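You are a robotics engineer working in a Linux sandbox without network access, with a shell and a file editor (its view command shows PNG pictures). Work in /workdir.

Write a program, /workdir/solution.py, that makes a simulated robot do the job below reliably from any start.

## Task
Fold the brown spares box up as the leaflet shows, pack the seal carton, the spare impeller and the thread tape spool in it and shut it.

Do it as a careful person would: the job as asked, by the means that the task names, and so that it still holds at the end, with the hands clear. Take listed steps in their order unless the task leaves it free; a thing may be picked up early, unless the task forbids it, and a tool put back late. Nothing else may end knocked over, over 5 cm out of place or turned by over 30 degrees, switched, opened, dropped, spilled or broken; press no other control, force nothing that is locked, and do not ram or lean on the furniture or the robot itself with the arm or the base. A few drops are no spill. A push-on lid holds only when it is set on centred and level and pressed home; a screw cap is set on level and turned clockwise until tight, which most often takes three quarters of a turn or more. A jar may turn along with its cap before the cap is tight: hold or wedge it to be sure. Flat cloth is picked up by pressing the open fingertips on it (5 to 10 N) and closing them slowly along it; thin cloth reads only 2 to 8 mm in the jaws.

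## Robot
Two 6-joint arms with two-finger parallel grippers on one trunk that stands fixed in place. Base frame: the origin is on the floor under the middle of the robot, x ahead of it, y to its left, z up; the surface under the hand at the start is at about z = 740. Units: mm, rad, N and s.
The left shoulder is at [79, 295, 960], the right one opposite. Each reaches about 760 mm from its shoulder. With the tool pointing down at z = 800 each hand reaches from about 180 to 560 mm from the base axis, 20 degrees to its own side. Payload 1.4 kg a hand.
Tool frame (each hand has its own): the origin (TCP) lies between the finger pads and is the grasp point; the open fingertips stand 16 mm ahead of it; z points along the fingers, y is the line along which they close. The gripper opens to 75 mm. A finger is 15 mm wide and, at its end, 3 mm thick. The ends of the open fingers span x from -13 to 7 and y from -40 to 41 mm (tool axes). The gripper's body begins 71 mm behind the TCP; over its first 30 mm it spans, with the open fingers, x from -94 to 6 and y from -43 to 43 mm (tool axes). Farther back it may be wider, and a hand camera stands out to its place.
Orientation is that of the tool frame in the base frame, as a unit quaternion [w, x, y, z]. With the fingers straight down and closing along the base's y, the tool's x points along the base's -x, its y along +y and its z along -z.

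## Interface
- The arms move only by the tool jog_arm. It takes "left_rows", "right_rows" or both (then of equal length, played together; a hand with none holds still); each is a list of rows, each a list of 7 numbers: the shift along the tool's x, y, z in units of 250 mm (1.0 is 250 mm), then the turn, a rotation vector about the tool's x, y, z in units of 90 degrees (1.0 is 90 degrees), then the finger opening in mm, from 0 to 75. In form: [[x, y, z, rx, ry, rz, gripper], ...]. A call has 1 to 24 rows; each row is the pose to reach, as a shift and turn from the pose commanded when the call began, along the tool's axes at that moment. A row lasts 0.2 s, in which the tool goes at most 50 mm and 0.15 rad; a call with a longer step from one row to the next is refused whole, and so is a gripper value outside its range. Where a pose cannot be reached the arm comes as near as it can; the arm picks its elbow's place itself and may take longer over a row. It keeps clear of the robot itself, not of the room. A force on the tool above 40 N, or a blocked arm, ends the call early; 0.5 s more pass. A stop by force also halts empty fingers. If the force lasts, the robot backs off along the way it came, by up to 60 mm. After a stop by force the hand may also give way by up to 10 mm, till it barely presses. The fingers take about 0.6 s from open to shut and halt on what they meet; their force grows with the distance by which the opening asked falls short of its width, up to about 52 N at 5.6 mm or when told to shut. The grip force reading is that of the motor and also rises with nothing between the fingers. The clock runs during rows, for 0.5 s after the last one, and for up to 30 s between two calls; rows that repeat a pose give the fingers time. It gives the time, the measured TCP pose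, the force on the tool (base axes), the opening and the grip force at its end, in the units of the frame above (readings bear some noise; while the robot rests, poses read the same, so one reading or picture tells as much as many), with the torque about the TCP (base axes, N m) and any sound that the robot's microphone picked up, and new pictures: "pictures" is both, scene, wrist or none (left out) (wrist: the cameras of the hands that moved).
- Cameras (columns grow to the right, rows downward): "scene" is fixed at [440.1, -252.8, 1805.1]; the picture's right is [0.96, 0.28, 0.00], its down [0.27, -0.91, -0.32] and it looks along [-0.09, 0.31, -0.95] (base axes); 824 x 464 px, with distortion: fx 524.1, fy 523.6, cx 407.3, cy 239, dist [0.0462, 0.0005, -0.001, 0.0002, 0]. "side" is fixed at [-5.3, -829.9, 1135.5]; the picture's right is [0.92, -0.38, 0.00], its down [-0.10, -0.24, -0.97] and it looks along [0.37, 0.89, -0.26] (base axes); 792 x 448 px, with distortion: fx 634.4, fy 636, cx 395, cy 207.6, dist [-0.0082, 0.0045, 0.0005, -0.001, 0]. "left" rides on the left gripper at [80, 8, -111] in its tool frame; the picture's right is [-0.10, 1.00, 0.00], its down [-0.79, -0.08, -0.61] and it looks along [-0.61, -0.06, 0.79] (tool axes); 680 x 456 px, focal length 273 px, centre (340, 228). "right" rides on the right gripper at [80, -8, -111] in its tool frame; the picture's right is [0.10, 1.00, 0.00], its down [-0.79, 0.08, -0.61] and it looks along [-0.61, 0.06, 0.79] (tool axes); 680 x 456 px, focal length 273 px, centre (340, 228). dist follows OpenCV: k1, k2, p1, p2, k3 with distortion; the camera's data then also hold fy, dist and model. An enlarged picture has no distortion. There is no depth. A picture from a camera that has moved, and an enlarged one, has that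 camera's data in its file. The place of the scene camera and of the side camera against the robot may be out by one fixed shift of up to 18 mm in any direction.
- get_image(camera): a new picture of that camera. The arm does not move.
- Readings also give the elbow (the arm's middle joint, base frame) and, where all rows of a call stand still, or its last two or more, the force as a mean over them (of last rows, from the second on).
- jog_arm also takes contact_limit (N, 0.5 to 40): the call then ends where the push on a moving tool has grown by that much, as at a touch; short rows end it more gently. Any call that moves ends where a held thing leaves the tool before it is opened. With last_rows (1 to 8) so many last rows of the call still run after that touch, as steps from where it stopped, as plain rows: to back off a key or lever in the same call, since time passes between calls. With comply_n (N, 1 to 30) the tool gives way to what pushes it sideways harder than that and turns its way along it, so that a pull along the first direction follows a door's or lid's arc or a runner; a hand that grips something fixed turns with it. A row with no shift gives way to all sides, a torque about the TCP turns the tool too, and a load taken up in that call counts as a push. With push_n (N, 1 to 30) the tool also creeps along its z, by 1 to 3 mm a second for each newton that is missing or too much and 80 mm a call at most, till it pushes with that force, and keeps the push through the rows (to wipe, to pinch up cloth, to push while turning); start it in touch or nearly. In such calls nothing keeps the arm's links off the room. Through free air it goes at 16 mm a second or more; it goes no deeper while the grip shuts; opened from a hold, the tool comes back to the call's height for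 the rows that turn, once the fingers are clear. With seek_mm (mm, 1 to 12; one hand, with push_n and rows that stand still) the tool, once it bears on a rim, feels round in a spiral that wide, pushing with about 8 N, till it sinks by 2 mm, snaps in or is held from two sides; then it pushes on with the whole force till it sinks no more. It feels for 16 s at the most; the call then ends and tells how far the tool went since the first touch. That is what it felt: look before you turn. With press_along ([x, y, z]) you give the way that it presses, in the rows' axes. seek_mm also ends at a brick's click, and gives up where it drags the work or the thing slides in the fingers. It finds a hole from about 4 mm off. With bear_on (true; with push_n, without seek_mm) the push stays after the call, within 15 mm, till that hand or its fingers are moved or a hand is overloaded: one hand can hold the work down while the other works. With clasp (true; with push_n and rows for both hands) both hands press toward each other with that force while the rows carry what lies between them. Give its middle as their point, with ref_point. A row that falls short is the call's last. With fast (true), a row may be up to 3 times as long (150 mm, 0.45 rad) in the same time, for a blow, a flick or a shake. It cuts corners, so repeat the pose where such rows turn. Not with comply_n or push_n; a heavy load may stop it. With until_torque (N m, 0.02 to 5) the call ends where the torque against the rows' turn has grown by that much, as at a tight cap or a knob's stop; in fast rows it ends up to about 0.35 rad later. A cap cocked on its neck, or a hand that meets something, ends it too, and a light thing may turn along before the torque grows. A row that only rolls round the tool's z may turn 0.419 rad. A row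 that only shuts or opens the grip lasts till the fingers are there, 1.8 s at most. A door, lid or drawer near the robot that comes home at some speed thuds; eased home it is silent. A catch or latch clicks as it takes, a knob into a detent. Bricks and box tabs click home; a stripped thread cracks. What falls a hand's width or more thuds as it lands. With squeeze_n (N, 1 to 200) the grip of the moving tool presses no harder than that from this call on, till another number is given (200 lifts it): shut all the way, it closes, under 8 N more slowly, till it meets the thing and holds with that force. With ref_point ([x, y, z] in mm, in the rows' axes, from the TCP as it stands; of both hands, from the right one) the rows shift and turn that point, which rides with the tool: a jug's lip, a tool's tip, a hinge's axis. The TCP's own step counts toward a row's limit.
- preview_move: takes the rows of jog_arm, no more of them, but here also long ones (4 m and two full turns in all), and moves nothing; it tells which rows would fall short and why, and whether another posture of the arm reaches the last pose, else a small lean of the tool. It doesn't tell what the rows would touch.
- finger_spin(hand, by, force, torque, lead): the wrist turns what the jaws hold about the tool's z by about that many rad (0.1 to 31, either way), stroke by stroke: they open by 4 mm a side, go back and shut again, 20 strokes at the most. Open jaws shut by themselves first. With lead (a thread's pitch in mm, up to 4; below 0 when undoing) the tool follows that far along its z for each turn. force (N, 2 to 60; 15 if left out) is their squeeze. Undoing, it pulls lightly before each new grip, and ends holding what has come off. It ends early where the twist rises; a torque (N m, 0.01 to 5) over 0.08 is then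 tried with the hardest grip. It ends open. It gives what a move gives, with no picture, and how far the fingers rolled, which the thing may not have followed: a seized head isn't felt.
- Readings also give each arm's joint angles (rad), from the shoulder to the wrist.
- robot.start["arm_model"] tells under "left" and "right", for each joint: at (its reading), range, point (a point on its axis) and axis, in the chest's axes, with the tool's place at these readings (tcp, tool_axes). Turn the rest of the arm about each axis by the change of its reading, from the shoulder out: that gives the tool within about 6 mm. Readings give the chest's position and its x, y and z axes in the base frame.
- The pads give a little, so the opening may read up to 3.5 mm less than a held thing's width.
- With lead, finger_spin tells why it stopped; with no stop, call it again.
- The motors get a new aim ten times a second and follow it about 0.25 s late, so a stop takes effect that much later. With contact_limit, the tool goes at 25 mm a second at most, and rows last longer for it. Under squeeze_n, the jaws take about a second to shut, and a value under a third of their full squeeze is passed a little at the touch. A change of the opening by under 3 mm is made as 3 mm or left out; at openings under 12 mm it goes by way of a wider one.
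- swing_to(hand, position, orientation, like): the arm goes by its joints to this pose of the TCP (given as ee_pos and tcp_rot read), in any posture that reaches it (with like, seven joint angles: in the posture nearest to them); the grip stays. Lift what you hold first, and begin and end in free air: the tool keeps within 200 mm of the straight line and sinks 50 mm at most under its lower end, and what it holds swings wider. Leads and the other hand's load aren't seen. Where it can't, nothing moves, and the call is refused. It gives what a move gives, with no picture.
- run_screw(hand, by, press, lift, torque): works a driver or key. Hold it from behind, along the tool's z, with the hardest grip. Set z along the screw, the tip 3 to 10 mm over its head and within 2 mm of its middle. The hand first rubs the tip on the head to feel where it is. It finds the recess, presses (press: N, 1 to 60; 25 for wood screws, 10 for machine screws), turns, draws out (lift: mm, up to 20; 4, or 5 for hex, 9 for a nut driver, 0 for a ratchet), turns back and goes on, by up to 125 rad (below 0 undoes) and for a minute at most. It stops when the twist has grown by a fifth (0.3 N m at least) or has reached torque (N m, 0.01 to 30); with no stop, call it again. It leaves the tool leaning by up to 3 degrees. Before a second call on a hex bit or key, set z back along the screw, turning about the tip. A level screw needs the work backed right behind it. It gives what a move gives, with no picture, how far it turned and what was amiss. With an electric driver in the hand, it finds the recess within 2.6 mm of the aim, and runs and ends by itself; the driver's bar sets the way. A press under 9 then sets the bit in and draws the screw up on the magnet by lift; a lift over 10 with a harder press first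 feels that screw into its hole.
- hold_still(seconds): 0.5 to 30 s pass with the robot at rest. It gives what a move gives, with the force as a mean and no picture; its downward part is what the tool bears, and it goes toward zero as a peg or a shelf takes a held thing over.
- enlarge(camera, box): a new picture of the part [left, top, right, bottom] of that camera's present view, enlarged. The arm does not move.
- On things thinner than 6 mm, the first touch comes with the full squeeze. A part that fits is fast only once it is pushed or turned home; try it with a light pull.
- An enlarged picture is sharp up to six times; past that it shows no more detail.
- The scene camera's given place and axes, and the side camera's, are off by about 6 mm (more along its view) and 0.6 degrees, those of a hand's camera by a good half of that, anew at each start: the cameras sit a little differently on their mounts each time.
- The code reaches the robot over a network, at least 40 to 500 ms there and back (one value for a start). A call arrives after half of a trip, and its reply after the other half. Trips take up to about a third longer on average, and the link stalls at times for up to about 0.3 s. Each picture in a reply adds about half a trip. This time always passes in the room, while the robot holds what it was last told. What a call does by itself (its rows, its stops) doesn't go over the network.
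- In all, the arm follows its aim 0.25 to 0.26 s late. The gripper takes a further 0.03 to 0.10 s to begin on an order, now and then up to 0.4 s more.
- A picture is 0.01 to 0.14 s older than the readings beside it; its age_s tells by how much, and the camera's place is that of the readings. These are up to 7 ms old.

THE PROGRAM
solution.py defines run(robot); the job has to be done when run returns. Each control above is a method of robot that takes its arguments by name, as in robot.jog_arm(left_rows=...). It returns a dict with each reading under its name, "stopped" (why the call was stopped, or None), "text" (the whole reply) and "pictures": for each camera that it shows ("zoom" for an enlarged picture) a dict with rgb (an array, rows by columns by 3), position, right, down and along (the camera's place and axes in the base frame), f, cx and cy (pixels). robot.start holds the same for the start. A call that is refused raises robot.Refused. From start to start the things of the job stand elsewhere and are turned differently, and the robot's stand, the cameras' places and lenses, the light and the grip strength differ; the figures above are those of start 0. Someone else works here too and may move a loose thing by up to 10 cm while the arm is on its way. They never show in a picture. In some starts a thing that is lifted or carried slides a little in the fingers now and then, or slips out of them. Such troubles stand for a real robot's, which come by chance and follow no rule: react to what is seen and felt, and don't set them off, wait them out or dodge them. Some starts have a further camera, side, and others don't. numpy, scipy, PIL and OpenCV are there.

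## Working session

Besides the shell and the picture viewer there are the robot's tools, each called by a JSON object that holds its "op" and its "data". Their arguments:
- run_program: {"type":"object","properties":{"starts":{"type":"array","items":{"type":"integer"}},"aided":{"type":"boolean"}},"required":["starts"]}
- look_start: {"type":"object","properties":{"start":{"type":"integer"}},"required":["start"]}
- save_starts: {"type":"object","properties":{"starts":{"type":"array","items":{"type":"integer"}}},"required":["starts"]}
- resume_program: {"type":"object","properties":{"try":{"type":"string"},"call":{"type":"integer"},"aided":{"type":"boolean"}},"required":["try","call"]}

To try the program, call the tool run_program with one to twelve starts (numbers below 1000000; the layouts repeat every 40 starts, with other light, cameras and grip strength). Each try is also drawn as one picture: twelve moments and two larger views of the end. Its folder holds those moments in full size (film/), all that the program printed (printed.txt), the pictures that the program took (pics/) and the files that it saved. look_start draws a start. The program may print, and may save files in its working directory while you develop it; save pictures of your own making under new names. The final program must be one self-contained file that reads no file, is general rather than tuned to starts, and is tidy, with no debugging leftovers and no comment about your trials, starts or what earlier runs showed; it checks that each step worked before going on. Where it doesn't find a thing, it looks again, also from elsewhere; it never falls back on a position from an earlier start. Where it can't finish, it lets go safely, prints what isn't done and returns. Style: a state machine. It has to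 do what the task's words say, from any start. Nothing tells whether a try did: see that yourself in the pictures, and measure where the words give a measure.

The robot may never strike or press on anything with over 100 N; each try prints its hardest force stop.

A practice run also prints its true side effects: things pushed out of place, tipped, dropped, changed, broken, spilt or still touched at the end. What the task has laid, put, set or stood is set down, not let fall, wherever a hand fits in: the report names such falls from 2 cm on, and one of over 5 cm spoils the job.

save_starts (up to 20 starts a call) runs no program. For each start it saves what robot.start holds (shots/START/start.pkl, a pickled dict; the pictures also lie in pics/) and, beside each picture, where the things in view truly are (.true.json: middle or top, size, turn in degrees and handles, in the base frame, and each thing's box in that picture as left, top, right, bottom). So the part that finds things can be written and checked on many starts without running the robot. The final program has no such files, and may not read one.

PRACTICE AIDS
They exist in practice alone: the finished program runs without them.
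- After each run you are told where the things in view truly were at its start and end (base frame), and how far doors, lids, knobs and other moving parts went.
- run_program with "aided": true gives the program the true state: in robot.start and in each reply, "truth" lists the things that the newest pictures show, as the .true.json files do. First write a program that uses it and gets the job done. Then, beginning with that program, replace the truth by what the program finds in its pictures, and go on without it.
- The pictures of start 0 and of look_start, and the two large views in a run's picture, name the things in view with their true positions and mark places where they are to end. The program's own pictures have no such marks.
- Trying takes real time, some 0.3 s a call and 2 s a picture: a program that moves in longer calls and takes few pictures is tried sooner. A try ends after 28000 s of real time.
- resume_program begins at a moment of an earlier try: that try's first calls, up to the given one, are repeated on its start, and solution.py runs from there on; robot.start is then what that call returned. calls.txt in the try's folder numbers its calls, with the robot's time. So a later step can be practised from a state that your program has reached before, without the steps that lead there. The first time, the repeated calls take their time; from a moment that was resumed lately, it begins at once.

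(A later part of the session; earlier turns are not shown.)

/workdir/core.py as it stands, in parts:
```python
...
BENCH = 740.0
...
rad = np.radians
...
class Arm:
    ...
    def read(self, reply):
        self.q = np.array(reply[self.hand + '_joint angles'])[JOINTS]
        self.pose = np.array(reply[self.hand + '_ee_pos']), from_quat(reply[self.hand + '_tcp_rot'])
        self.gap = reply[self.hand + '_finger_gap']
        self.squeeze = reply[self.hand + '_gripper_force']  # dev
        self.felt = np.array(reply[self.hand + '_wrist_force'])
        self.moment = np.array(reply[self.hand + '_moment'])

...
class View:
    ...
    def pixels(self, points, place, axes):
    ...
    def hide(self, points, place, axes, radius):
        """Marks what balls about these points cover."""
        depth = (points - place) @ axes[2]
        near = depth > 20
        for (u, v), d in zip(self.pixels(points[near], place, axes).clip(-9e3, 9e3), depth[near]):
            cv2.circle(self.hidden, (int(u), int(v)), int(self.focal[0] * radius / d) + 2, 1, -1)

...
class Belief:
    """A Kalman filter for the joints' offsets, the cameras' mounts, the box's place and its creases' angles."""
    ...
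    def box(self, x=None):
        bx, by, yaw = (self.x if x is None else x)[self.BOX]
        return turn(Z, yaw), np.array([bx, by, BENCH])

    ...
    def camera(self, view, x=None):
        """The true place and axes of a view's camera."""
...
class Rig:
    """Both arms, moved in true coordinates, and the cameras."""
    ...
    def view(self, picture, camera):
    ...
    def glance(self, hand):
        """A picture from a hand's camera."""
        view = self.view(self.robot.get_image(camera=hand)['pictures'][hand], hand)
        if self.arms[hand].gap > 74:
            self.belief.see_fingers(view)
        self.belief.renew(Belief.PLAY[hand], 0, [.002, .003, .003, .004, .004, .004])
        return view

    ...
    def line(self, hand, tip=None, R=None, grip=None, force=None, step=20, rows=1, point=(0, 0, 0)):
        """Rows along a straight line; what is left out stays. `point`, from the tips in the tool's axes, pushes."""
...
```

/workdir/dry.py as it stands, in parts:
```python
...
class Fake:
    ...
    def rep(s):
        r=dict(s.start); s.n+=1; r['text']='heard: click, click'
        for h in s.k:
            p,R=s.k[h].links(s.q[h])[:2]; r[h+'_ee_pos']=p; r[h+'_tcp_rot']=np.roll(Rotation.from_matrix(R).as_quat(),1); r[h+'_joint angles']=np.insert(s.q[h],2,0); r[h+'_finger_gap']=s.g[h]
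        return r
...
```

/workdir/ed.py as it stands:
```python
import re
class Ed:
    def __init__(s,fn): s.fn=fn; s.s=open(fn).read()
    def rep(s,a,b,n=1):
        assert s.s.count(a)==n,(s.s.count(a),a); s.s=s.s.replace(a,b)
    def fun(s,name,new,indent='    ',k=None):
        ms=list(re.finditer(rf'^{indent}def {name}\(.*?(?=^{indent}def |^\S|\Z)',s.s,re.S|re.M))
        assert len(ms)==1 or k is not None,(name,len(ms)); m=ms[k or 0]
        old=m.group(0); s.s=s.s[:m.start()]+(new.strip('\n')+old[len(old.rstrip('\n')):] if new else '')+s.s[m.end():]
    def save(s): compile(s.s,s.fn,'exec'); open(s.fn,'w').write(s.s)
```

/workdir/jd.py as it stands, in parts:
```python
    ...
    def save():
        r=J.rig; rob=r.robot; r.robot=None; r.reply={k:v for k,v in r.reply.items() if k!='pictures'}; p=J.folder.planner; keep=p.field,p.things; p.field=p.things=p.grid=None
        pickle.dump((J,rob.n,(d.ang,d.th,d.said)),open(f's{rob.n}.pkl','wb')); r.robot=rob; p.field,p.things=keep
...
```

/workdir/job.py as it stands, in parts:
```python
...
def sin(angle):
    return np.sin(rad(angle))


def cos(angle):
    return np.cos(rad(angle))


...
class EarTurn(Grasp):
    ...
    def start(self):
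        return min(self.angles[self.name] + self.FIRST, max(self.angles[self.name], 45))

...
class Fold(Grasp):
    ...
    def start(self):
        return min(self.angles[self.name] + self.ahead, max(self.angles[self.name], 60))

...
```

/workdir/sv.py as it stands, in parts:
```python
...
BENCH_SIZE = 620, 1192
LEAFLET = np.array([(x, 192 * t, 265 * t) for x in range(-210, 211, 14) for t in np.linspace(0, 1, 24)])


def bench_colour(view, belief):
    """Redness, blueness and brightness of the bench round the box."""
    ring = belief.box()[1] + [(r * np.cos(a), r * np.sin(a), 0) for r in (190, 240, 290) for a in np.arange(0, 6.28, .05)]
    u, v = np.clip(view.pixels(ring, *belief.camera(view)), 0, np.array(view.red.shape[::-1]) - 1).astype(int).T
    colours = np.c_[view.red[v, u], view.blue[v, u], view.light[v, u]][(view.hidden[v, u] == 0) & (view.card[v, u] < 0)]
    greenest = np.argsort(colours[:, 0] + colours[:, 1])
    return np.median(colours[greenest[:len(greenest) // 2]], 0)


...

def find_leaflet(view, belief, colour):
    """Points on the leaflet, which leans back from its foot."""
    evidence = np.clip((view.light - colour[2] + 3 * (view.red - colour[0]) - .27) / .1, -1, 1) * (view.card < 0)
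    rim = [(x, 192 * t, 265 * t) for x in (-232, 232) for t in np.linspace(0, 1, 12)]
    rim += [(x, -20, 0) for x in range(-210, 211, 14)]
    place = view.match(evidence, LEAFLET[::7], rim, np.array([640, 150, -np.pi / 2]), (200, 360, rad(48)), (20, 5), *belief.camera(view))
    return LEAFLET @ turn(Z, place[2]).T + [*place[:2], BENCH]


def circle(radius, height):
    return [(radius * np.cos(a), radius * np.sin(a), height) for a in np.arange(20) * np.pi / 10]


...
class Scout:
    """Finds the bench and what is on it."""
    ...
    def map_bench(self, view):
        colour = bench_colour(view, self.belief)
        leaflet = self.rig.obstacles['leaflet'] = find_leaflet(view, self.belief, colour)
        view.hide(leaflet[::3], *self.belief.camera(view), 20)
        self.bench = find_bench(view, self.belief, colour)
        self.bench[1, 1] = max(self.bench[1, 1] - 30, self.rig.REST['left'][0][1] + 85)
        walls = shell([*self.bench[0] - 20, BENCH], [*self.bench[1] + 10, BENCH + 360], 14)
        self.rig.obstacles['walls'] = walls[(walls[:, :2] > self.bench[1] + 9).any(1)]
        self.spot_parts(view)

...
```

```bash
cd /workdir && sed -n 470,885p core.py
```

```text
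        index = np.arange(len(self.x))[index]
        self.P[index, index] = np.square(spread)

    def expect(self, spread=8, **angles):
        for name, angle in angles.items():
            self.renew(self.CREASE[name], angle, spread)

    def box_nudged(self, shift=6, angle=2):
        self.P[self.BOX, self.BOX] += np.diag([shift, shift, rad(angle)]) ** 2

    def offsets(self, hand, x=None):
        x = self.x if x is None else x
        return x[self.OFFSET[hand]] + x[self.PLAY[hand]]

    def box(self, x=None):
        bx, by, yaw = (self.x if x is None else x)[self.BOX]
        return turn(Z, yaw), np.array([bx, by, BENCH])

    def angles(self, x=None):
        x = self.x if x is None else x
        return {name: x[i] for name, i in self.CREASE.items()}

    def spread(self, name):
        return np.sqrt(self.P[self.CREASE[name], self.CREASE[name]])

    def camera(self, view, x=None):
        """The true place and axes of a view's camera."""
        x = self.x if x is None else x
        mount = x[self.MOUNT[view.camera]]
        if view.camera == 'scene':
            return view.place + mount[:3], view.axes @ exp_rot(mount[3:]).T
        p, R = view.chain.links(view.q + self.offsets(view.camera, x))[:2]
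        return p + R @ (view.mount + mount[:3]), view.mount_axes @ (R @ exp_rot(mount[3:])).T

    def jacobian(self, measure, x, entries):
        base, J = measure(x), None
        for i in entries:
            moved = x.copy()
            step = 1e-3 * np.sqrt(self.P[i, i]) + 1e-7
            moved[i] += step
            J = np.zeros((len(base), len(x))) if J is None else J
            J[:, i] = (measure(moved) - base) / step
        return base, J

    def posterior(self, J, weights, P):
        return np.linalg.solve(np.eye(len(P)) + P @ (J.T * weights) @ J, P)

    def update(self, measure, seen, noise, entries, gate=4):
        """Takes in a measurement unless it is too unlikely."""
        base, J = self.jacobian(measure, self.x, entries)
        error = seen - base
        if error @ np.linalg.solve(J @ self.P @ J.T + noise ** 2 * np.eye(len(error)), error) > gate ** 2:
            return False
        self.P = self.posterior(J, noise ** -2, self.P)
        self.x = self.x + self.P @ J.T @ error / noise ** 2
        return True

    def see_fingers(self, view):
        """The open fingertips show how the camera sits on the hand."""
        index = self.MOUNT[view.camera]

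        def measure(x):
            return view.pixels(self.APEXES, view.mount + x[index][:3], view.mount_axes @ exp_rot(x[index][3:]).T).ravel()

        seen = [view.finger_apex(near) for near in measure(self.x).reshape(2, 2)]
        return all(s is not None for s in seen) and self.update(
            measure, np.ravel(seen), 0.8, range(index.start, index.stop))

    def rim_pixels(self, view, x, panel, points):
        Rb, tb = self.box(x)
        poses = list(panel_poses(self.angles(x)).values())
        R, t = np.array([p[0] for p in poses])[panel], np.array([p[1] for p in poses])[panel]
        return view.pixels((np.einsum('nij,nj->ni', R, points) + t) @ Rb.T + tb, *self.camera(view, x))

    def silhouette(self, view, x):
        """Rim points at which the card should stand against something else, with their picture normals."""
        (Rb, tb), (place, axes), poses = self.box(x), self.camera(view, x), panel_poses(self.angles(x))
        eye, panel = Rb.T @ (place - tb), RIM[:, 0].astype(int)
        R, t = (np.array([p[k] for p in poses.values()])[panel] for k in (0, 1))
        out, up = np.einsum('nij,nj->ni', R[:, :, :2], RIM[:, 3:]), R[:, :, 2]
        rays = np.einsum('nij,nj->ni', R[:, :, :2], RIM[:, 1:3]) + t + up * CARD / 2 - eye
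        face = np.where((rays * out).sum(1) * (rays * up).sum(1) < 0, 1, -1)[:, None]
        points, rays = np.c_[RIM[:, 1:3], (1 + face) * CARD / 2], rays + face * up * CARD / 2
        across, depth = np.cross(rays, np.cross(out, up)), rays @ Rb.T @ axes[2]
        across *= (np.sign((across * (out + face * up)).sum(1)) * np.maximum(depth / view.focal[0], .6)
                   / (np.linalg.norm(across, axis=1) + 1e-9))[:, None]
        pixels, beside = (view.pixels((eye + r) @ Rb.T + tb, place, axes) for r in (rays, rays + across))
        along = view.pixels((eye + rays + np.cross(out, up)) @ Rb.T + tb, place, axes) - pixels
        normals = along[:, ::-1] * [1, -1] / (np.linalg.norm(along, axis=1, keepdims=True) + 1e-9)
        normals *= np.sign((normals * (beside - pixels)).sum(1))[:, None]
        keep = (depth > 30) & (np.linalg.norm(along, axis=1) * depth > .3 * view.focal[0])
        keep &= (pixels > 6).all(1) & (pixels < np.array(view.hidden.shape[::-1]) - 7).all(1)
        keep[keep] = view.hidden[tuple(pixels[keep].astype(int).T[::-1])] == 0
        for k, wanted in ((-2, panel), (2.5, -1), (5, -1)):
            keep[keep] = first_hit(poses, eye, (rays + k * across)[keep]) == np.broadcast_to(wanted, keep.shape)[keep]
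        return panel[keep], points[keep], pixels[keep], normals[keep], view.focal[0] / depth[keep]

    def see_box(self, view, start=None):
        """Fits the card's outline to a picture, from another place if one is given; gives the share that was found."""
        parts = [self.MOUNT[view.camera], self.BOX]
        if view.camera in HANDS:
            parts += [self.OFFSET[view.camera], self.PLAY[view.camera]]
        entries = [i for s in parts for i in range(s.start, s.stop)] + list(self.CREASE.values())
        x, widest, loose = self.x.copy(), None, self.P + np.diag(self.SLACK ** 2)
        x[self.BOX] = x[self.BOX] if start is None else start
        for reach in (40, 25, 14, 8, 5, 3, 3):
            panel, points, pixels, normals, scale = self.silhouette(view, x)
            if len(panel) < 15:
                return 0
            J = self.jacobian(lambda y: (self.rim_pixels(view, y, panel, points) * normals).sum(1), x, entries)[1]
            widest = widest or max(8, 3 * np.sqrt(np.percentile((J @ loose * J).sum(1), 90)))
            reach = int(min(reach, widest))
            shift, sharp = view.seek(pixels, normals, reach)
            found = sharp > max(5, .3 * np.percentile(sharp, 70))
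            noise, seen, guess = np.maximum(max(reach / 5, .6), .4 * scale), shift + J @ (x - self.x), x - self.x
            for width in (4, 2, 1, 1, 1):
                weights = found / (1 + ((seen - J @ guess) / (noise * width)) ** 2) ** 2 / (6 * noise ** 2)
                guess = self.posterior(J, weights, loose) @ J.T @ (weights * seen)
            x = self.x + guess
        left, leeway = seen - J @ guess, np.maximum(2, 1.3 * scale)
        good = found & (np.abs(left) < leeway) | view.card_ends(pixels, normals * (leeway[:, None] + .5))
        view.fit = panel, pixels, good
        P = self.posterior(J, weights, self.P + np.diag((self.SLACK / 12) ** 2))
        change = P @ J.T @ (weights * seen)
        surprise = weights @ (seen * (seen - J @ change) - left ** 2)
        view.far = surprise  # dev
        if good.sum() < 25 or good.mean() < .7 or start is not None and surprise > 30:
            return 0
        self.x, self.P = self.x + change, (P + P.T) / 2
        return good.mean()

    def find_box(self, view, reach=(112, 112, rad(38)), steps=(14, 3)):
        """Searches a picture for the box within reach of where it was, then fits its outline."""
        (Rb, tb), (place, axes), poses = self.box(), self.camera(view), panel_poses(self.angles())
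        eye, ground = Rb.T @ (place - tb), np.insert(np.moveaxis(np.mgrid[-220:221:11., -260:361:11.], 0, -1), 2, 0, -1)
        covered = (first_hit(poses, eye, ground.reshape(-1, 3) - eye) >= 0).reshape(ground.shape[:2])
        outside = ground[(cv2.dilate(covered.astype('u1'), np.ones((3, 3))) > 0) & ~covered]
        inside = panel_points(self.angles())
        best = view.match(view.card, inside[::len(inside) // 170], outside, self.x[self.BOX], reach, steps, place, axes)
        before, found = (self.x.copy(), self.P.copy()), self.see_box(view, best)
        if not found:       # it is not the camera that is off: the box has been moved
            self.renew(self.BOX, best, [8, 8, rad(2.5)])
            found = self.see_box(view)
        if not found:
            self.x, self.P = before
        return found

    def explain(self, views, guesses=({},), enough=.94):
        """Takes the guess of crease angles that best suits some pictures; searches for the box if need be."""
        before, best = (self.x, self.P + np.diag(self.CREEP ** 2)), (0, self.x, self.P)
        for search, guess in product((False, True), guesses):
            if best[0] > (.86 if search else enough):
                break
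            self.x, self.P = before[0].copy(), before[1].copy()
            self.expect(**guess)
            found = np.mean([self.find_box(view) if search and view is views[0] else self.see_box(view) for view in views])
            if found > best[0] + .02:
                best = found, self.x, self.P
        _, self.x, self.P = best
        return best[0]


# ---------------------------------------------------------------- moving and looking

class Rig:
    """Both arms, moved in true coordinates, and the cameras."""

    REST = {'left': (np.array([250, 450, 960.]), upright(-X)), 'right': (np.array([250, -480, 960.]), upright(-X))}
    PART_SQUEEZE = 20
    MOST_GIVE, MOST_LAG = .13, 84       # how far a joint and the tool may be held back before the arm counts as blocked

    def __init__(self, robot):
        self.robot, self.belief = robot, Belief()
        self.arms = {hand: Arm(robot.start, hand) for hand in HANDS}
        self.reply = robot.start
        self.obstacles, self.clicks, self.last_moved = {}, 0, HANDS[0]

    def take(self, reply):
        self.reply = reply
        self.clicks += reply['text'].partition('heard:')[2].count('click')
        for arm in self.arms.values():
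            arm.read(reply)

    def joints(self, hand):
        """The true joint angles."""
        arm = self.arms[hand]
        return arm.q + self.belief.offsets(hand) + arm.bend(arm.q, arm.force, arm.pose[0])[0]

    def tip(self, hand):
        return self.arms[hand].chain.tip(self.joints(hand))

    def solve(self, hand, tip, R, margin=.03):
        return self.arms[hand].chain.solve(tip, R, margin, self.belief.offsets(hand))

    def aim(self, hand):
        """The true joint angles that the arm was last sent to."""
        arm = self.arms[hand]
        return self.joints(hand) if arm.aim is None else arm.aim + self.belief.offsets(hand)

    def view(self, picture, camera):
        view = View(picture, camera)
        if camera in HANDS:
            arm = self.arms[camera]
            view.chain, view.q = arm.chain, self.joints(camera) - self.belief.offsets(camera)
            view.mount, view.mount_axes = arm.pose[1].T @ (view.place - arm.pose[0]), view.axes @ arm.pose[1]
            eye = view.mount + self.belief.x[Belief.MOUNT[camera]][:3], view.mount_axes
            finger = np.array([(6, 0, 16), (6, 3, 16), (-5, 0, 16), (-47, 0, -27), (-95, 0, -47), (8, 11, -15),
                               (9, 26, -53), (9, 0, -58), (-95, 26, -54), (9, 24, -66)]) + arm.gap / 2 * Y
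            for points in (finger, finger * [1, -1, 1], shell([-95, -45, -100], [10, 45, -54], 200)):
                view.hide_hull(points, *eye)
            if arm.load is not None:
                view.hide_hull(arm.load, *eye)
        for hand, arm in self.arms.items():
            if hand != camera:
                view.hide(arm.chain.surface(self.joints(hand), arm.gap, LINKS), *self.belief.camera(view), 14)
        view.hide_shelf(*self.belief.camera(view))
        return view

    def glance(self, hand):
        """A picture from a hand's camera."""
        view = self.view(self.robot.get_image(camera=hand)['pictures'][hand], hand)
        if self.arms[hand].gap > 74:
            self.belief.see_fingers(view)
        self.belief.renew(Belief.PLAY[hand], 0, [.002, .003, .003, .004, .004, .004])
        return view

    def overview(self):
        return self.view(self.robot.get_image(camera='scene')['pictures']['scene'], 'scene')

    def row(self, hand, q, grip, force, at):
        """The command that brings the links to q while the point `at` pushes with `force`."""
        arm = self.arms[hand]
        aim = q - self.belief.offsets(hand)
        if arm.aim is not None:
            arm.sense = np.clip(arm.sense + (aim - arm.aim) / .003, -1, 1)
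        arm.aim, arm.force, arm.grip = aim, force, grip
        give, (p, _, points, axes) = arm.bend(q, force, at)[1], arm.chain.links(q)
        arm.eased = 1 / max(1, np.abs(give).max() / self.MOST_GIVE, np.linalg.norm(give @ np.cross(axes, p - points)) / self.MOST_LAG)
        beyond, give = arm.bend(q, force * arm.eased, at)
        return (*arm.chain.links(aim - beyond + give + FRICTION * arm.sense + arm.trim)[:2], grip)

    def line(self, hand, tip=None, R=None, grip=None, force=None, step=20, rows=1, point=(0, 0, 0)):
        """Rows along a straight line; what is left out stays. `point`, from the tips in the tool's axes, pushes."""
        arm, q = self.arms[hand], self.aim(hand)
        (tip0, R0), grip0, force0 = arm.chain.tip(q), arm.grip, arm.force
        shift = np.zeros(3) if tip is None else tip - tip0
        spin = np.zeros(3) if R is None else log_rot(R @ R0.T)
        more = np.zeros(3) if force is None else force - force0
        wider = 0 if grip is None else grip - grip0
        count = int(np.ceil(max(rows, np.linalg.norm(shift) / step, np.linalg.norm(spin) / .09, np.linalg.norm(more) / 4)))
        out = []
        for s in np.arange(1, count + 1) / count:
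            t, Rs = tip0 + s * shift, exp_rot(s * spin) @ R0
            q = self.solve(hand, t, Rs, -.02)
            if q is None:
                raise Trouble(f'the {hand} hand cannot reach {t.round()}')
            out.append(self.row(hand, q, grip0 + s * wider, force0 + s * more, t + Rs @ point))
        return out

    def play(self, hand, rows, **options):
        """Sends rows to an arm, in steps and calls that are not too long."""
        arm, self.last_moved = self.arms[hand], hand
        while rows:
            steps = []
            for (p0, R0, *_), (p, R, grip) in zip([arm.command] + rows, rows):
                spin = log_rot(R @ R0.T)
                count = int(max(np.linalg.norm(p - p0) / 45, np.linalg.norm(spin) / .135)) + 1
                steps += [(p0 + s * (p - p0), exp_rot(s * spin) @ R0, grip) for s in np.arange(1, count + 1) / count]
            (p0, R0), part, rows = arm.command, steps[:24], steps[24:]
            self.take(self.robot.jog_arm(**options, **{hand + '_rows': [
                [*map(float, R0.T @ (p - p0) / 250), *map(float, log_rot(R0.T @ R) / rad(90)), float(np.clip(grip, 0, 75))]
                for p, R, grip in part]}))
            arm.command = part[-1][:2]
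            stop = self.reply['stopped'] or ('out of reach' if 'out of reach' in self.reply['text'] else '')
            if not stop:
                continue
            second = self.arms[other(hand)]     # a stop sets the commands of both arms to their poses
            wanted, arm.command, second.command = second.command, arm.pose, second.pose
            arm.exact = second.exact = False
            if 'left the tool' not in stop:     # which is also said of card that shifts between the fingers
                arm.rest()
                second.rest()
                raise Trouble(f'a move was stopped: {stop}')
            if second.force.any():
                self.play(second.hand, [(*wanted, second.grip)] * 2)
                self.last_moved = hand
            row = re.search(r'row (\d+)', stop)
            rows = part[min(int(row.group(1)) if row else 24, len(part) - 1):] + rows

    def move(self, hand, *legs, **options):
        """Plays straight legs, each a dict of line()'s arguments."""
        self.play(hand, [row for leg in legs for row in self.line(hand, **leg)], **options)

    def make_exact(self, hand):
        """Rows count from the last command, which a stop leaves in doubt; a swing on the spot sets it anew."""
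        arm = self.arms[hand]
        place, R = arm.command
        with suppress(self.robot.Refused):
            self.take(self.robot.swing_to(hand=hand, position=place.tolist(), like=self.reply[hand + '_joint angles'],
                                          orientation=np.roll(Rotation.from_matrix(R).as_quat(), 1).tolist()))
            arm.exact = not self.reply['stopped']

    def settle(self, hand, tolerance=1.0):
        """Makes up for the joints' friction until a hand in free air is where it was sent."""
        arm, q = self.arms[hand], self.aim(hand)
        tip, _ = arm.chain.tip(q)
        _, _, points, axes = arm.chain.links(q)
        levers = np.linalg.norm(np.cross(axes, tip - points), axis=1)
        for _ in range(6):
            if np.linalg.norm(self.tip(hand)[0] - tip) < tolerance:
                break
            error = q - self.joints(hand)
            error[np.abs(error) * levers < .35 * tolerance] = 0
            sense = np.where(error, np.sign(error), arm.sense)
            arm.trim = np.clip(arm.trim + error - .15 * FRICTION * (sense - arm.sense), -.025, .025)
            arm.sense = sense
            self.play(hand, [self.row(hand, q, arm.grip, arm.force, tip)] * 2)

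    def touch_down(self, hand):
        """Lowers a hand in steps until the bench bears it."""
        arm, heights = self.arms[hand], [np.inf, self.tip(hand)[0][2]]
        for _ in range(9):
            self.shift(hand, -4 * Z)
            heights.append(self.tip(hand)[0][2])
            if heights[-3] - heights[-1] < 2.5 or heights[-2] - heights[-1] < 1.5 and arm.felt[2] > 3:
                break

    def shift(self, hand, *moves):
        """Moves a hand slowly on from where it was last sent."""
        tips = self.arms[hand].chain.tip(self.aim(hand))[0] + np.cumsum(moves, 0)
        self.move(hand, *(dict(tip=tip, step=3) for tip in tips), dict())

    def surroundings(self, hand):
        """Trees of all that a hand has to keep clear of: the things, and the other arm."""
        arm, (R, t) = self.arms[other(hand)], self.belief.box()
        return (cKDTree(np.vstack([panel_points(self.belief.angles()) @ R.T + t, *self.obstacles.values()])),
                cKDTree(arm.chain.surface(self.aim(other(hand)), arm.gap, KEPT_CLEAR)))

    def clearance(self, hand, q, gap, trees, bench=True):
        arm = self.arms[hand]
        points, wider = (arm.chain.surface(q, gap, radii) for radii in (LINKS[:3], KEPT_CLEAR))
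        if arm.load is not None:
            p, R = arm.chain.links(q)[:2]
            points = np.vstack([points, arm.load @ R.T + p])
        room = [tree.query(p, distance_upper_bound=40)[0].min() for tree, p in zip(trees, (points, wider))]
        room.append(trunk_distance(points).min())
        if room[-1] < 50:       # the robot goes by its readings when it keeps clear of itself
            room.append(trunk_distance(arm.chain.surface(q - self.belief.offsets(hand), gap)).min() - 3)
        return min(*room, points[:, 2].min() - BENCH if bench else 40, 40)

    def travel(self, hand, tip, R, grip):
        """Takes a hand through free air to a pose."""
        arm = self.arms[hand]
        if not arm.exact:
            self.make_exact(hand)
        start, goal = self.aim(hand), arm.chain.solve(tip, R)
        if goal is None:
            raise Trouble(f'the {hand} hand cannot reach {tip.round()}')
        trees, gap, arm.trim = self.surroundings(hand), max(grip, arm.gap), np.zeros(6)
        ends = [(arm.chain.tip(q)[0], self.clearance(hand, q, gap, trees)) for q in (start, goal)]

        def steps(a, b, size):
            return np.linspace(a, b, int(np.abs(b - a).max() / size) + 2)[1:]

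        def free(a, b, margin):
            for q in steps(a, b, .05):
                here = arm.chain.tip(q)[0]
                wanted = min([margin] + [room - 2 + margin / 150 * np.linalg.norm(here - end) for end, room in ends])
                if self.clearance(hand, q, gap, trees) < wanted:
                    return False
            return True

        def raised(q, by):
            t, Rq = arm.chain.tip(q)
            for way in (Z, unit(Z - Rq[:, 2]), -Rq[:, 2]):
                up = self.solve(hand, t + by * way, Rq)
                if up is not None:
                    return up
            return q - by / 400 * np.array([0, 1, 0, 0, 0, 0])

        routes = [[]] + [[raised(start, a), raised(goal, b)] for a, b in ((40, 40), (90, 40), (40, 90), (100, 100), (170, 170))]
        random, offsets = np.random.default_rng(0), self.belief.offsets(hand)
        routes += [[r[0], raised((r[0] + r[1]) / 2, 60) + random.normal(0, .25, 6), r[1]] for r in routes[1:] * 8]
        for margin, via in [(25, via) for via in routes[:14]] + [(margin, via) for margin in (16, 9) for via in routes]:
            route = [start] + [np.clip(q - offsets, arm.chain.low + .04, arm.chain.high - .04) + offsets for q in via] + [goal]
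            if all(free(a, b, margin) for a, b in zip(route, route[1:])):
                path = [q for a, b in zip(route, route[1:]) for q in steps(a, b, .055)]
                return self.play(hand, [self.row(hand, q, grip, np.zeros(3), tip) for q in path + [goal]],
                                 squeeze_n=200 if arm.load is None else self.PART_SQUEEZE)
        raise Trouble(f'the {hand} hand finds no free way to {tip.round()}')

    def park(self, hand):
        tip, R = self.REST[hand]
        if np.linalg.norm(self.tip(hand)[0] - tip) > 40:
            self.travel(hand, tip, R, 75)

    def dwell(self, seconds):
        self.take(self.robot.hold_still(seconds=seconds))

    def back_off(self, hand):
        """Sets down what a hand carries, lets go and draws the fingers out."""
        arm = self.arms[hand]
        if arm.load is not None and arm.gap > 15:
            with suppress(Trouble):
                self.move(hand, dict(tip=self.tip(hand)[0] * [1, 1, 0] + (BENCH + 5) * Z, step=5), contact_limit=8)
        arm.load, arm.aim = None, None
        tip, R = self.tip(hand)
        if tip[2] > BENCH + 200:
            return
        with suppress(Trouble):
            self.move(hand, dict(force=0 * Z, rows=2), dict(grip=min(arm.gap + (26 if arm.gap < 36 else 10), 75), rows=4), squeeze_n=200)
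        away = unit((tip - self.tip(other(hand))[0]) * [1, 1, 0])
        for aside, way in product((0, .4, 1), (-R[:, 2], unit(Z - R[:, 2]), Z)):
            if self.solve(hand, tip + 60 * (way + aside * away), R) is not None:
                with suppress(Trouble):
                    return self.move(hand, dict(tip=tip + 60 * (way + aside * away), step=8))
```

```bash
cd /workdir && cat t_b.py; cat mont.py; ls shots/11 shots/11/pics; ls runs | tail -30; python - <<'E'
from PIL import Image
import numpy as np
ims=[]
for n in (11,8,22,30,3,19):
    a=Image.open(f'shots/{n}/pics/000_scene.png').resize((618,348)); b=Image.open(f'shots/{n}/pics/000_right.png').resize((519,348))
    ims.append(np.hstack([np.array(a)[...,:3],np.array(b)[...,:3]]))
Image.fromarray(np.vstack([np.hstack(ims[i:i+2]) for i in (0,2,4)])).resize((1900,872)).save('m.png')
E
```

```text
from dry import *
import sys
env=pickle.load(open('/workdir/state/env.pkl','rb'))
for dd in sorted(glob.glob('/workdir/runs/*_start*')):
    fs=sorted(glob.glob(dd+'/s*.pkl'),key=lambda f:int(f.split('/s')[-1][:-4]))
    if len(fs)<3 or int(dd.split('/')[-1][:3])<98: continue
    try: J,n,_=pickle.load(open(fs[1],'rb'))
    except Exception as e: continue
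    s=int(dd.split('start')[-1]); 
    if J.scout.bench is not None: print(s%40,s,J.scout.bench[0],env[s%40][0])
import sys,glob,cv2,numpy as np
d=sorted(glob.glob('runs/*'))[-1] if sys.argv[1]=='-' else glob.glob('runs/'+sys.argv[1]+'*')[0]
cols=int(sys.argv[2]); W=1560//cols; ims=[]
for pat in sys.argv[3:]:
    for f in sorted(glob.glob(d+'/'+pat+'.png')):
        i=cv2.imread(f); i=cv2.resize(i,(W,int(W*.57)),interpolation=cv2.INTER_AREA)
        i=np.clip(i*(110/max(60,i.mean()))**.7,0,255).astype('u1')
        cv2.putText(i,f.split('/')[-1][:-4],(3,14),0,.5,(0,255,255)); ims.append(i)
while len(ims)%cols: ims.append(0*ims[0])
cv2.imwrite('m.png',np.vstack([np.hstack(ims[i:i+cols]) for i in range(0,len(ims),cols)]))
shots/11:
pics
start.pkl

shots/11/pics:
000_left.json
000_left.png
000_left.true.json
000_right.json
000_right.png
000_right.true.json
000_scene.json
000_scene.png
000_scene.true.json
000_side.json
000_side.png
000_side.true.json
103_start172
103_start173
103_start174
104_start176
104_start181
104_start182
104_start184
104_start186
104_start187
104_start189
104_start190
104_start191
104_start193
105_start135
106_start135
107_start135
108_start135
109_start135
110_start203
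110_start204
110_start206
110_start208
110_start211
110_start216
110_start219
110_start223
110_start225
110_start227
110_start230
110_start231
```

View /workdir/m.png

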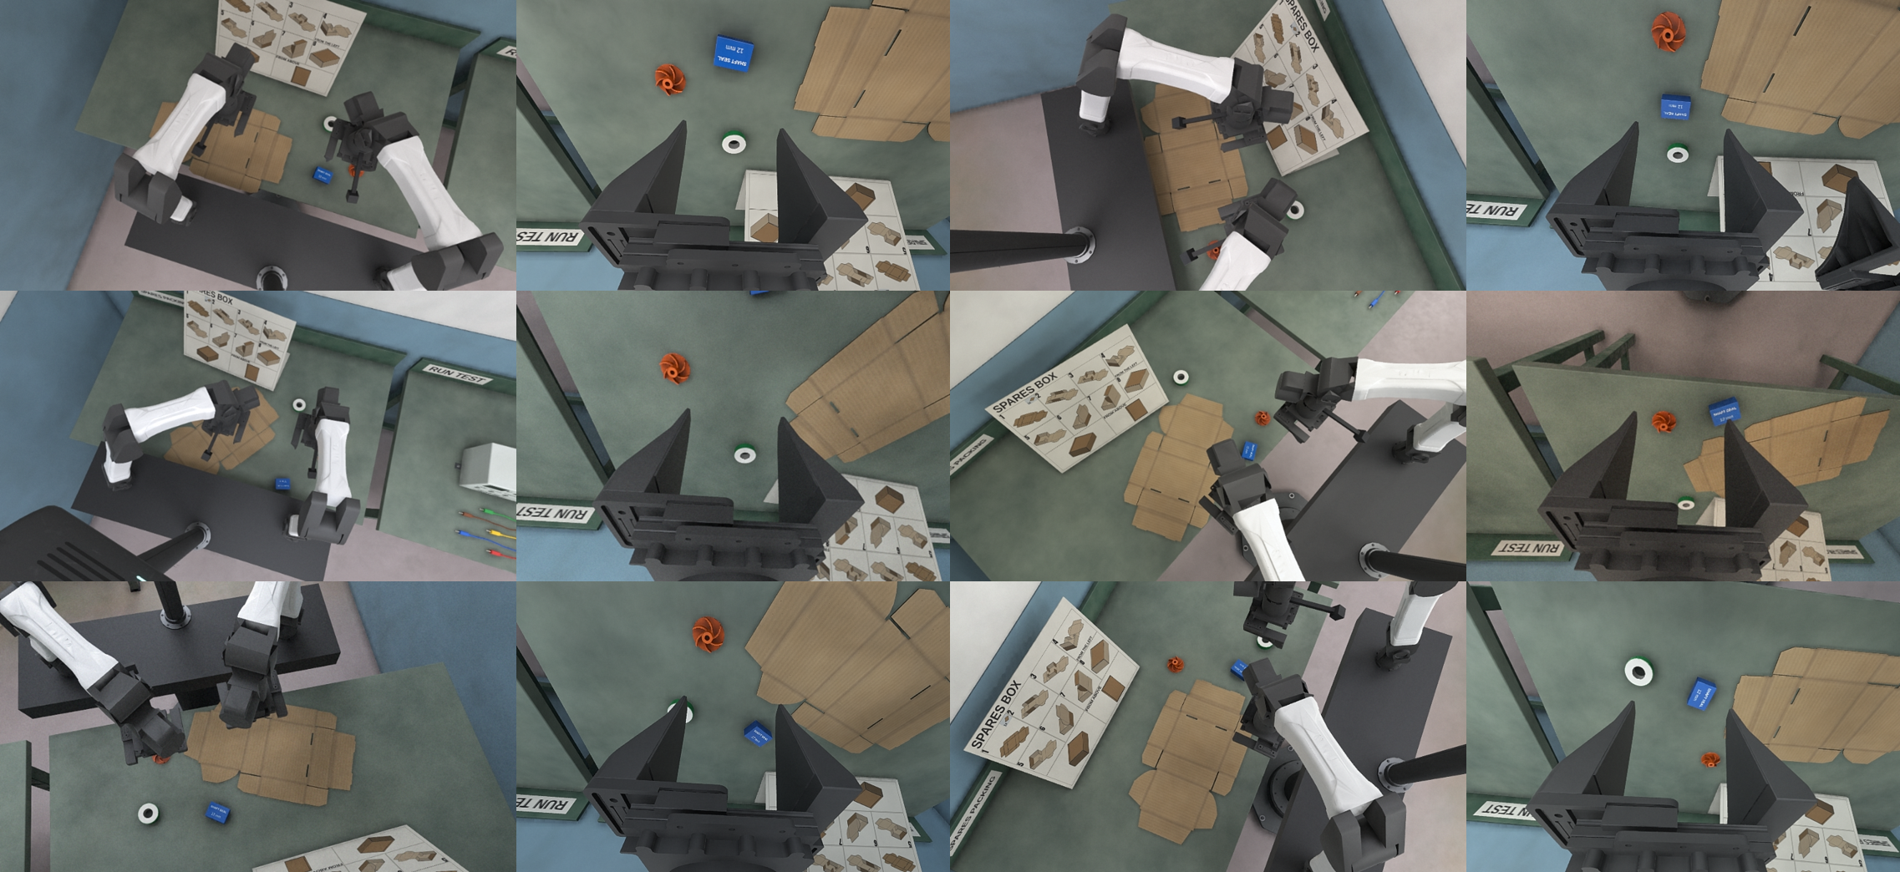

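```bash
cd /workdir && cat dry.py jd.py stub.py summ.py; python t_b.py | sort -n | awk '{printf "%s | ", $0; if (NR%2==0) print ""}'
```

```text
"""python dry.py layout [v]: whole job with a fake robot (no vision, no physics)"""
import sys,pickle,json,runpy,os,io,contextlib,glob,time
from jd import *
class Fake:
    class Refused(Exception): pass
    def __init__(s,n):
        s.start=pickle.load(open(f'/workdir/shots/{n}/start.pkl','rb')); s.start['stopped']=None; s.T={}
        for fn in glob.glob(f'/workdir/shots/{n}/pics/*.true.json'): s.T.update({t['name']:t for t in json.load(open(fn))['things']})
        s.k={h:Chain(s.start,h) for h in HANDS}; s.q={h:s.k[h].q0.copy() for h in s.k}; s.cmd={h:s.k[h].links(s.q[h])[:2] for h in s.k}; s.g={h:75 for h in s.k}; s.n=0; s.least=8; s.sq=200
    def rep(s):
        r=dict(s.start); s.n+=1; r['text']='heard: click, click'
        for h in s.k:
            p,R=s.k[h].links(s.q[h])[:2]; r[h+'_ee_pos']=p; r[h+'_tcp_rot']=np.roll(Rotation.from_matrix(R).as_quat(),1); r[h+'_joint angles']=np.insert(s.q[h],2,0); r[h+'_finger_gap']=s.g[h]
        return r
    def jog_arm(s,**k):
        for h in s.k:
            p0,R0=s.cmd[h]; prev=np.zeros(7)
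            for r in k.get(h+'_rows',[]):
                r=np.array(r)
                assert np.linalg.norm(r[:3]-prev[:3])*250<50 and np.linalg.norm(log_rot(exp_rot(r[3:6]*np.pi/2)@exp_rot(prev[3:6]*np.pi/2).T))<.15, ('step',h,r-prev)
                prev=r; s.cmd[h]=p,R=(p0+R0@r[:3]*250,R0@exp_rot(r[3:6]*np.pi/2)); q=s.k[h].solve(p+16*R[:,2],R,-.03)
                if q is None: raise Trouble(f'FAKE reach {h} {p}')
                s.q[h]=q; s.sq=k.get('squeeze_n',getattr(s,'sq',200)) if 1 else 0; s.g[h]=max(r[6],s.least)+12*(s.__dict__['sq']<9.5)
        return s.rep()
    def __getattr__(s,n): return lambda **k: s.rep()
def patch(F,n):
    Rig.glance=Rig.overview=lambda *a:None; Belief.explain=lambda *a:1; Folder.has_card=lambda *a:True; Rig.settle=Rig.touch_down=Scout.sight=lambda *a:None; Folder.lower=lambda s,h,w:s.rig.move(h,s.leg(w.pose(60)),s.leg(w.pose(5)))
    def survey(s):
        r=s.rig; b=F.T['brown spares box']; r.belief.x[Belief.BOX]=[*b['centre'][:2],rad(b['yaw'])]
        v=r.view(F.start['pictures']['scene'],'scene')
        for h in HANDS: r.park(h)
        s.map_bench(v); e,L=pickle.load(open('/workdir/state/env.pkl','rb'))[n]; s.bench[:,0]=e,e+620
        for p in s.parts: t=F.T[p.name]; s.put_down(p,np.array([*t['centre'][:2],rad(t['yaw']-90)]))
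        for h in HANDS: list(islice(s.box_views(h),1)) or print('no viewpoint',h); r.park(h)
    Scout.survey=survey
    def spot(s,view):
        for p in s.parts:
            if p.spot is not None: p.place=np.zeros(3)
            if p.place is None and hasattr(p,'pulled'): s.put_down(p,p.pulled); del p.pulled
        return s.parts
    Scout.spot_parts=spot
    pick,rel,pull=getattr(Carrier,'_o',None) or (Carrier.pick,Carrier.release,Carrier.pull); Carrier._o=pick,rel,pull
    def p2(s,h,part,take): F.least=np.ptp(part.corners@heading(take.direction+90)); pick(s,h,part,take)
    def r2(s,*a): F.least=8; rel(s,*a)
    def u2(s,part): part.pulled=part.place+80*unit([*(60,-300)-part.place[:2],0]); pull(s,part)
    Carrier.pick,Carrier.release,Carrier.pull=p2,r2,u2
def one(n,verbose=False):
    F=Fake(n); patch(F,n); f=io.StringIO(); t=time.time(); log=[]
    J,d=start(F,aided=False); J.GOES=8
    def note(*a,**k):
        if a[0]=='plan': log.append(a[2][0].split()[-1][:4]+"."+a[1][0]+str(a[2][2] if len(a[2])>2 else ""))
        if a[0]=='slide': log.append(f'>{"S" if a[2][0]=="hold" else ""}({a[3][0]:.0f},{a[3][1]:.0f},{a[4]%360:.0f})')
        if a[0] in('aside',' pulled'): log.append(a[0].strip().upper())
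        print(*a)
    Folder.note=Carrier.note=staticmethod(note); STOP[0]=lambda J:J.state is State.RECOVER
    with contextlib.redirect_stdout(sys.stdout if verbose else f): go(J)
    return f"{n} {' '.join(log)} {[l for l in f.getvalue().splitlines() if l.startswith(('While','Not','no '))]} {F.n}c {time.time()-t:.0f}s"
if __name__=='__main__':
    if 'v' in sys.argv: print(one(int(sys.argv[1]),True))
    else:
        from multiprocessing import Pool
        with Pool(2,maxtasksperchild=1) as p:
            for l in p.imap(one,map(int,sys.argv[1:])): print(l,flush=True)
import sys; sys.path.insert(0,'/workdir')
from dev import *
import job,time
from job import *
def hook(J,d):
    def note(*a,hand=None,truth=False):
        if a==('SAVE',):
            if DUMP[0]: d.save(); print('SAVE',J.rig.robot.n)
            return
        t=' '.join(str(round(x,2) if isinstance(x,float) else x) for x in a)
        d.say(t,hand) if truth and d.aided else print(t)
    Folder.note=Carrier.note=staticmethod(note)
def start(robot,name=None,aided=True,dump=True):
    """name: pickle file of a saved Job"""
    DUMP[0]=dump and type(robot).__name__!='Fake'
    if name is None: J=Job(Count(robot)); extra=None
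    else:
        J,n,extra=pickle.load(open(name if '/' in name else glob.glob(f'/workdir/runs/{name[:3]}_start{name.split("_")[1]}/s{name.split("_")[2]}.pkl')[0],'rb')); J.rig.robot=Count(robot,n)
        B=J.belief
        if len(B.x)==59: B.x=np.insert(B.x,45,0); B.P=np.insert(np.insert(B.P,45,0,0),45,0,1); B.P[45,45]=.01
        if type(robot).__name__=='Fake':
            for h,a in J.rig.arms.items(): robot.cmd[h]=a.command; robot.q[h]=a.q; robot.g[h]=a.gap
    for k in('chosen','failed','barred'): J.folder.planner.__dict__.setdefault(k,[])
    d=Dev(J.rig,aided and 'truth' in robot.start); hook(J,d)
    if extra: d.ang={**extra[0],**d.ang}; d.th={**extra[1],**d.th}; d.said=extra[2]
    def save():
        r=J.rig; rob=r.robot; r.robot=None; r.reply={k:v for k,v in r.reply.items() if k!='pictures'}; p=J.folder.planner; keep=p.field,p.things; p.field=p.things=p.grid=None
        pickle.dump((J,rob.n,(d.ang,d.th,d.said)),open(f's{rob.n}.pkl','wb')); r.robot=rob; p.field,p.things=keep
    for st in State:
        def wrap(fn,st=st):
            def g(self):
                b=self.belief.x[Belief.BOX]; print(f'== {st.name} call {self.rig.robot.n} t={self.rig.reply["time"]:.0f} box ({b[0]:.0f},{b[1]:.0f},{deg(b[2]):.0f})')
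                if DUMP[0]: self.goes[st]-=1; save(); self.goes[st]+=1
                if STOP[0] and STOP[0](self): raise Halt
                try: return fn(self)
                except (ArithmeticError,LookupError,ValueError,cv2.error):
                    import traceback; print('CRASH',traceback.format_exc()); raise
            g.orig=fn; return g
        k=st.name.lower()
        if hasattr(Job,k): fn=getattr(Job,k); setattr(Job,k,wrap(getattr(fn,'orig',fn)))
    d.save=save
    return J,d
STOP=[None]
class Halt(Exception): pass
def go(J):
    if type(J.rig.robot.robot).__name__=='Fake':
        try: J.run()
        except Halt: print('halted')
        return
    import contextlib,traceback
    with open('log.txt','w',buffering=1) as f,contextlib.redirect_stdout(f):
        try: J.run()
        except Halt: print('halted')
        except Exception: print('CRASH',traceback.format_exc())
    L=open('log.txt').read().split('\n')
    print('\n'.join(l[:110] for l in L if l.startswith(('While','Not done','The box is','CRASH')))[-700:])
import sys; sys.path.insert(0,'/workdir')
from jd import *
def run(robot):
    J,d=start(robot); J.GOES=10
    go(J)
import sys,glob,re
for d in sorted(glob.glob(f'/workdir/runs/{sys.argv[1]}_start*'),key=lambda d:int(d.split('start')[-1])):
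    fn=d+'/log.txt' if glob.glob(d+'/log.txt') else d+'/printed.txt'
    L=open(fn).read().split('\n'); st=[l for l in L if l.startswith('== ')]
    from collections import Counter
    c=Counter(l.split()[1] for l in st)
    print(d.split('/')[-1], ' '.join(f'{k[:7]}{v}' for k,v in c.items()), st[-1].split()[3:5] if st else '')
    for i,l in enumerate(L):
        if l.startswith(('While','Not done','The box is','CRASH')): print('   ',i+1,l[:130].replace('While ',''))
0 0 [ 200. -412.] 196.0 | 0 120 [ 200. -412.] 196.0 | 
0 120 [ 200. -412.] 196.0 | 3 203 [ 196. -416.] 202.0 | 
4 204 [ 312. -464.] 298.0 | 6 206 [ 248. -552.] 250.0 | 
8 128 [ 204. -412.] 157.0 | 8 208 [ 160. -420.] 157.0 | 
11 211 [ 196. -544.] 196.0 | 15 135 [ 248. -512.] 247.0 | 
15 135 [ 248. -512.] 247.0 | 15 135 [ 248. -512.] 247.0 | 
15 135 [ 248. -512.] 247.0 | 15 135 [ 248. -512.] 247.0 | 
16 216 [ 256. -464.] 250.0 | 17 137 [ 296. -420.] 298.0 | 
19 139 [ 248. -516.] 247.0 | 19 19 [ 244. -516.] 247.0 | 
19 219 [ 248. -520.] 247.0 | 21 21 [ 196. -464.] 199.0 | 
22 22 [ 168. -560.] 175.0 | 23 143 [ 244. -420.] 247.0 | 
23 223 [ 244. -412.] 247.0 | 23 23 [ 244. -412.] 247.0 | 
24 24 [ 208. -360.] 199.0 | 25 225 [ 208. -408.] 199.0 | 
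26 26 [ 240. -564.] 247.0 | 27 227 [ 200. -364.] 199.0 | 
27 27 [ 200. -364.] 199.0 | 28 148 [ 292. -520.] 298.0 | 
28 28 [ 292. -520.] 298.0 | 29 29 [ 288. -464.] 298.0 | 
30 230 [ 348. -412.] 349.0 | 30 30 [ 348. -412.] 349.0 | 
31 231 [ 348. -504.] 352.0 | 31 31 [ 348. -504.] 352.0 | 
32 152 [ 164. -516.] 151.0 | 32 32 [ 156. -512.] 151.0 | 
33 33 [ 192. -564.] 202.0 | 34 34 [ 244. -508.] 247.0 | 
35 155 [ 252. -404.] 250.0 | 35 35 [ 252. -372.] 250.0 | 
36 156 [ 344. -408.] 346.0 | 36 36 [ 352. -408.] 346.0 | 
37 37 [ 252. -516.] 247.0 | 38 38 [ 268. -476.] 250.0 | 
39 39 [ 288. -424.] 295.0 | 
```

```bash
cd /workdir && cp sv.py sv_20.py && cp core.py core_20.py && cp job.py job_21.py && cat > e27.py <<'E'
from ed import Ed
e=Ed('sv.py')
s=open('sv.py').read()
a=s.index('def bench_colour'); b=s.index('def find_leaflet')
e.rep(s[a:b],'''def bench_colour(view, belief, points):
    """Redness, blueness and brightness of the bench, from points most of which lie on its free top."""
    u, v = np.clip(view.pixels(points, *belief.camera(view)), 0, np.array(view.red.shape[::-1]) - 1).astype(int).T
    colours = np.c_[view.red[v, u], view.blue[v, u], view.light[v, u]][(view.hidden[v, u] == 0) & (view.card[v, u] < 0)]
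    greenest = np.argsort(colours[:, 0] + colours[:, 1])
    return np.median(colours[greenest[:len(greenest) // 2 + 1]], 0)


def bench_evidence(view, belief, colour):
    """For each point of GROUND: 1 where a picture shows the bench, -1 where it shows something else, 0 where it tells nothing."""
    alike = (np.hypot(view.red - colour[0], view.blue - colour[1]) < .065) & (abs(view.light - colour[2]) < .6)
    evidence = np.where((view.card > 0) | (view.hidden > 0) & (view.hidden != view.BY_SHELF), 0, 2. * alike - 1)
    return map_coordinates(evidence, view.pixels(GROUND, *belief.camera(view)).transpose(2, 0, 1)[::-1], order=0)


def find_bench(evidence, from_hand):
    """The least and the greatest x and y of the bench's free top; where its ends are in doubt, the nearer ones."""
    xs, ys = GROUND[:, 0, 0], GROUND[0, :, 1]
    front = np.argmax(np.cumsum(evidence[xs < 450][::-1, abs(ys - 50) < 400].mean(1))[::-1])
    rim = -2 * np.ones(10)
    strips = sum(np.minimum(each[front + 8:front + 110].mean(0), .1) for each in (evidence, from_hand))
    fit = np.convolve(strips, np.r_[rim, np.ones(BENCH_SIZE[1] // 4), rim], 'valid')
    ends = ys[np.flatnonzero(fit > fit.max() - 1.5) + len(rim)]
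    return np.array([(xs[front], ends.max()), np.add((xs[front], ends.min()), BENCH_SIZE)])


''')
e.rep("LEAFLET = np.array(","GROUND = np.stack(np.meshgrid(np.arange(40, 800, 4.), np.arange(-800, 960, 4.), BENCH, indexing='ij'), -1)[:, :, 0]\nLEAFLET = np.array(")
e.rep('''        colour = bench_colour(view, self.belief)
''','''        ring = self.belief.box()[1] + np.vstack([circle(radius, 0, 120) for radius in (190, 240, 290)])
        colour = bench_colour(view, self.belief, ring)
''')
e.rep('''        self.bench = find_bench(view, self.belief, colour)
''','''        evidence, glance = bench_evidence(view, self.belief, colour), self.rig.glance('right')
        glance.hide(leaflet, *self.belief.camera(glance), 20)
        from_hand = bench_evidence(glance, self.belief, bench_colour(glance, self.belief, GROUND[evidence > 0]))
        self.bench = find_bench(evidence, from_hand)
        self.seen = evidence, from_hand  # dev
''')
e.rep('''def circle(radius, height):
    return [(radius * np.cos(a), radius * np.sin(a), height) for a in np.arange(20) * np.pi / 10]''','''def circle(radius, height, count=20):
    return [(radius * np.cos(a), radius * np.sin(a), height) for a in np.arange(count) * 2 * np.pi / count]''')
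e.save()
E
python e27.py && cat > t_b2.py <<'E'
from dry import *
import sv
rows=[]
for n in map(int,sys.argv[1:]):
    F=Fake(n); r=Rig(F); s=Scout(r); b=F.T['brown spares box']; r.belief.x[Belief.BOX]=[*b['centre'][:2],rad(b['yaw'])]
    r.glance=lambda h:r.view(F.start['pictures'][h],h)
    s.spot_parts=lambda v:None
    v=r.view(F.start['pictures']['scene'],'scene'); s.map_bench(v); e,h=s.seen
    print(n,s.bench.ravel(),'scene only',find_bench(e,0*h).ravel()[[1,3]])
    im=np.vstack([np.repeat(((x+1)*127).astype('u1')[...,None],3,2)[:150] for x in (e,h)]).copy()
    for y in (s.bench[0,1],s.bench[1,1]): cv2.line(im,(int((y+800)/4),0),(int((y+800)/4),300),(0,0,255))
    cv2.putText(im,str(n),(3,20),0,.7,(0,200,255),2); im[-2:]=(255,0,0); rows.append(im)
while len(rows)%4: rows.append(0*rows[0])
cv2.imwrite('m.png',np.vstack([np.hstack(rows[i:i+4]) for i in range(0,len(rows),4)]))
E
python t_b2.py $(seq 0 19)
```

```text
0 [ 196. -400.  816.  758.] scene only [-412.  768.]
1 [ 240. -444.  860.  714.] scene only [-444.  744.]
2 [ 252. -536.  872.  618.] scene only [-544.  644.]
3 [ 236. -416.  856.  746.] scene only [-408.  776.]
4 [ 300. -472.  920.  682.] scene only [-452.  724.]
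5 [ 248. -532.  868.  614.] scene only [-468.  580.]
6 [ 244. -416.  864.  738.] scene only [-412.  764.]
7 [ 292. -528.  912.  630.] scene only [-528.  660.]
8 [ 160. -424.  780.  722.] scene only [-280.  744.]
9 [ 296. -544.  916.  598.] scene only [-572.  616.]
10 [ 208. -572.  828.  582.] scene only [-572.  612.]
11 [ 200. -420.  820.  738.] scene only [-420.  772.]
12 [ 244. -424.  864.  726.] scene only [-424.  756.]
13 [ 200. -548.  820.  594.] scene only [-572.  612.]
14 [ 248. -524.  868.  630.] scene only [-524.  664.]
15 [ 260. -504.  880.  654.] scene only [-488.  684.]
16 [ 252. -448.  872.  702.] scene only [-480.  708.]
17 [ 292. -432.  912.  726.] scene only [-424.  760.]
18 [ 308. -372.  928.  782.] scene only [-368.  816.]
19 [ 232. -496.  852.  662.] scene only [-512.  660.]
```

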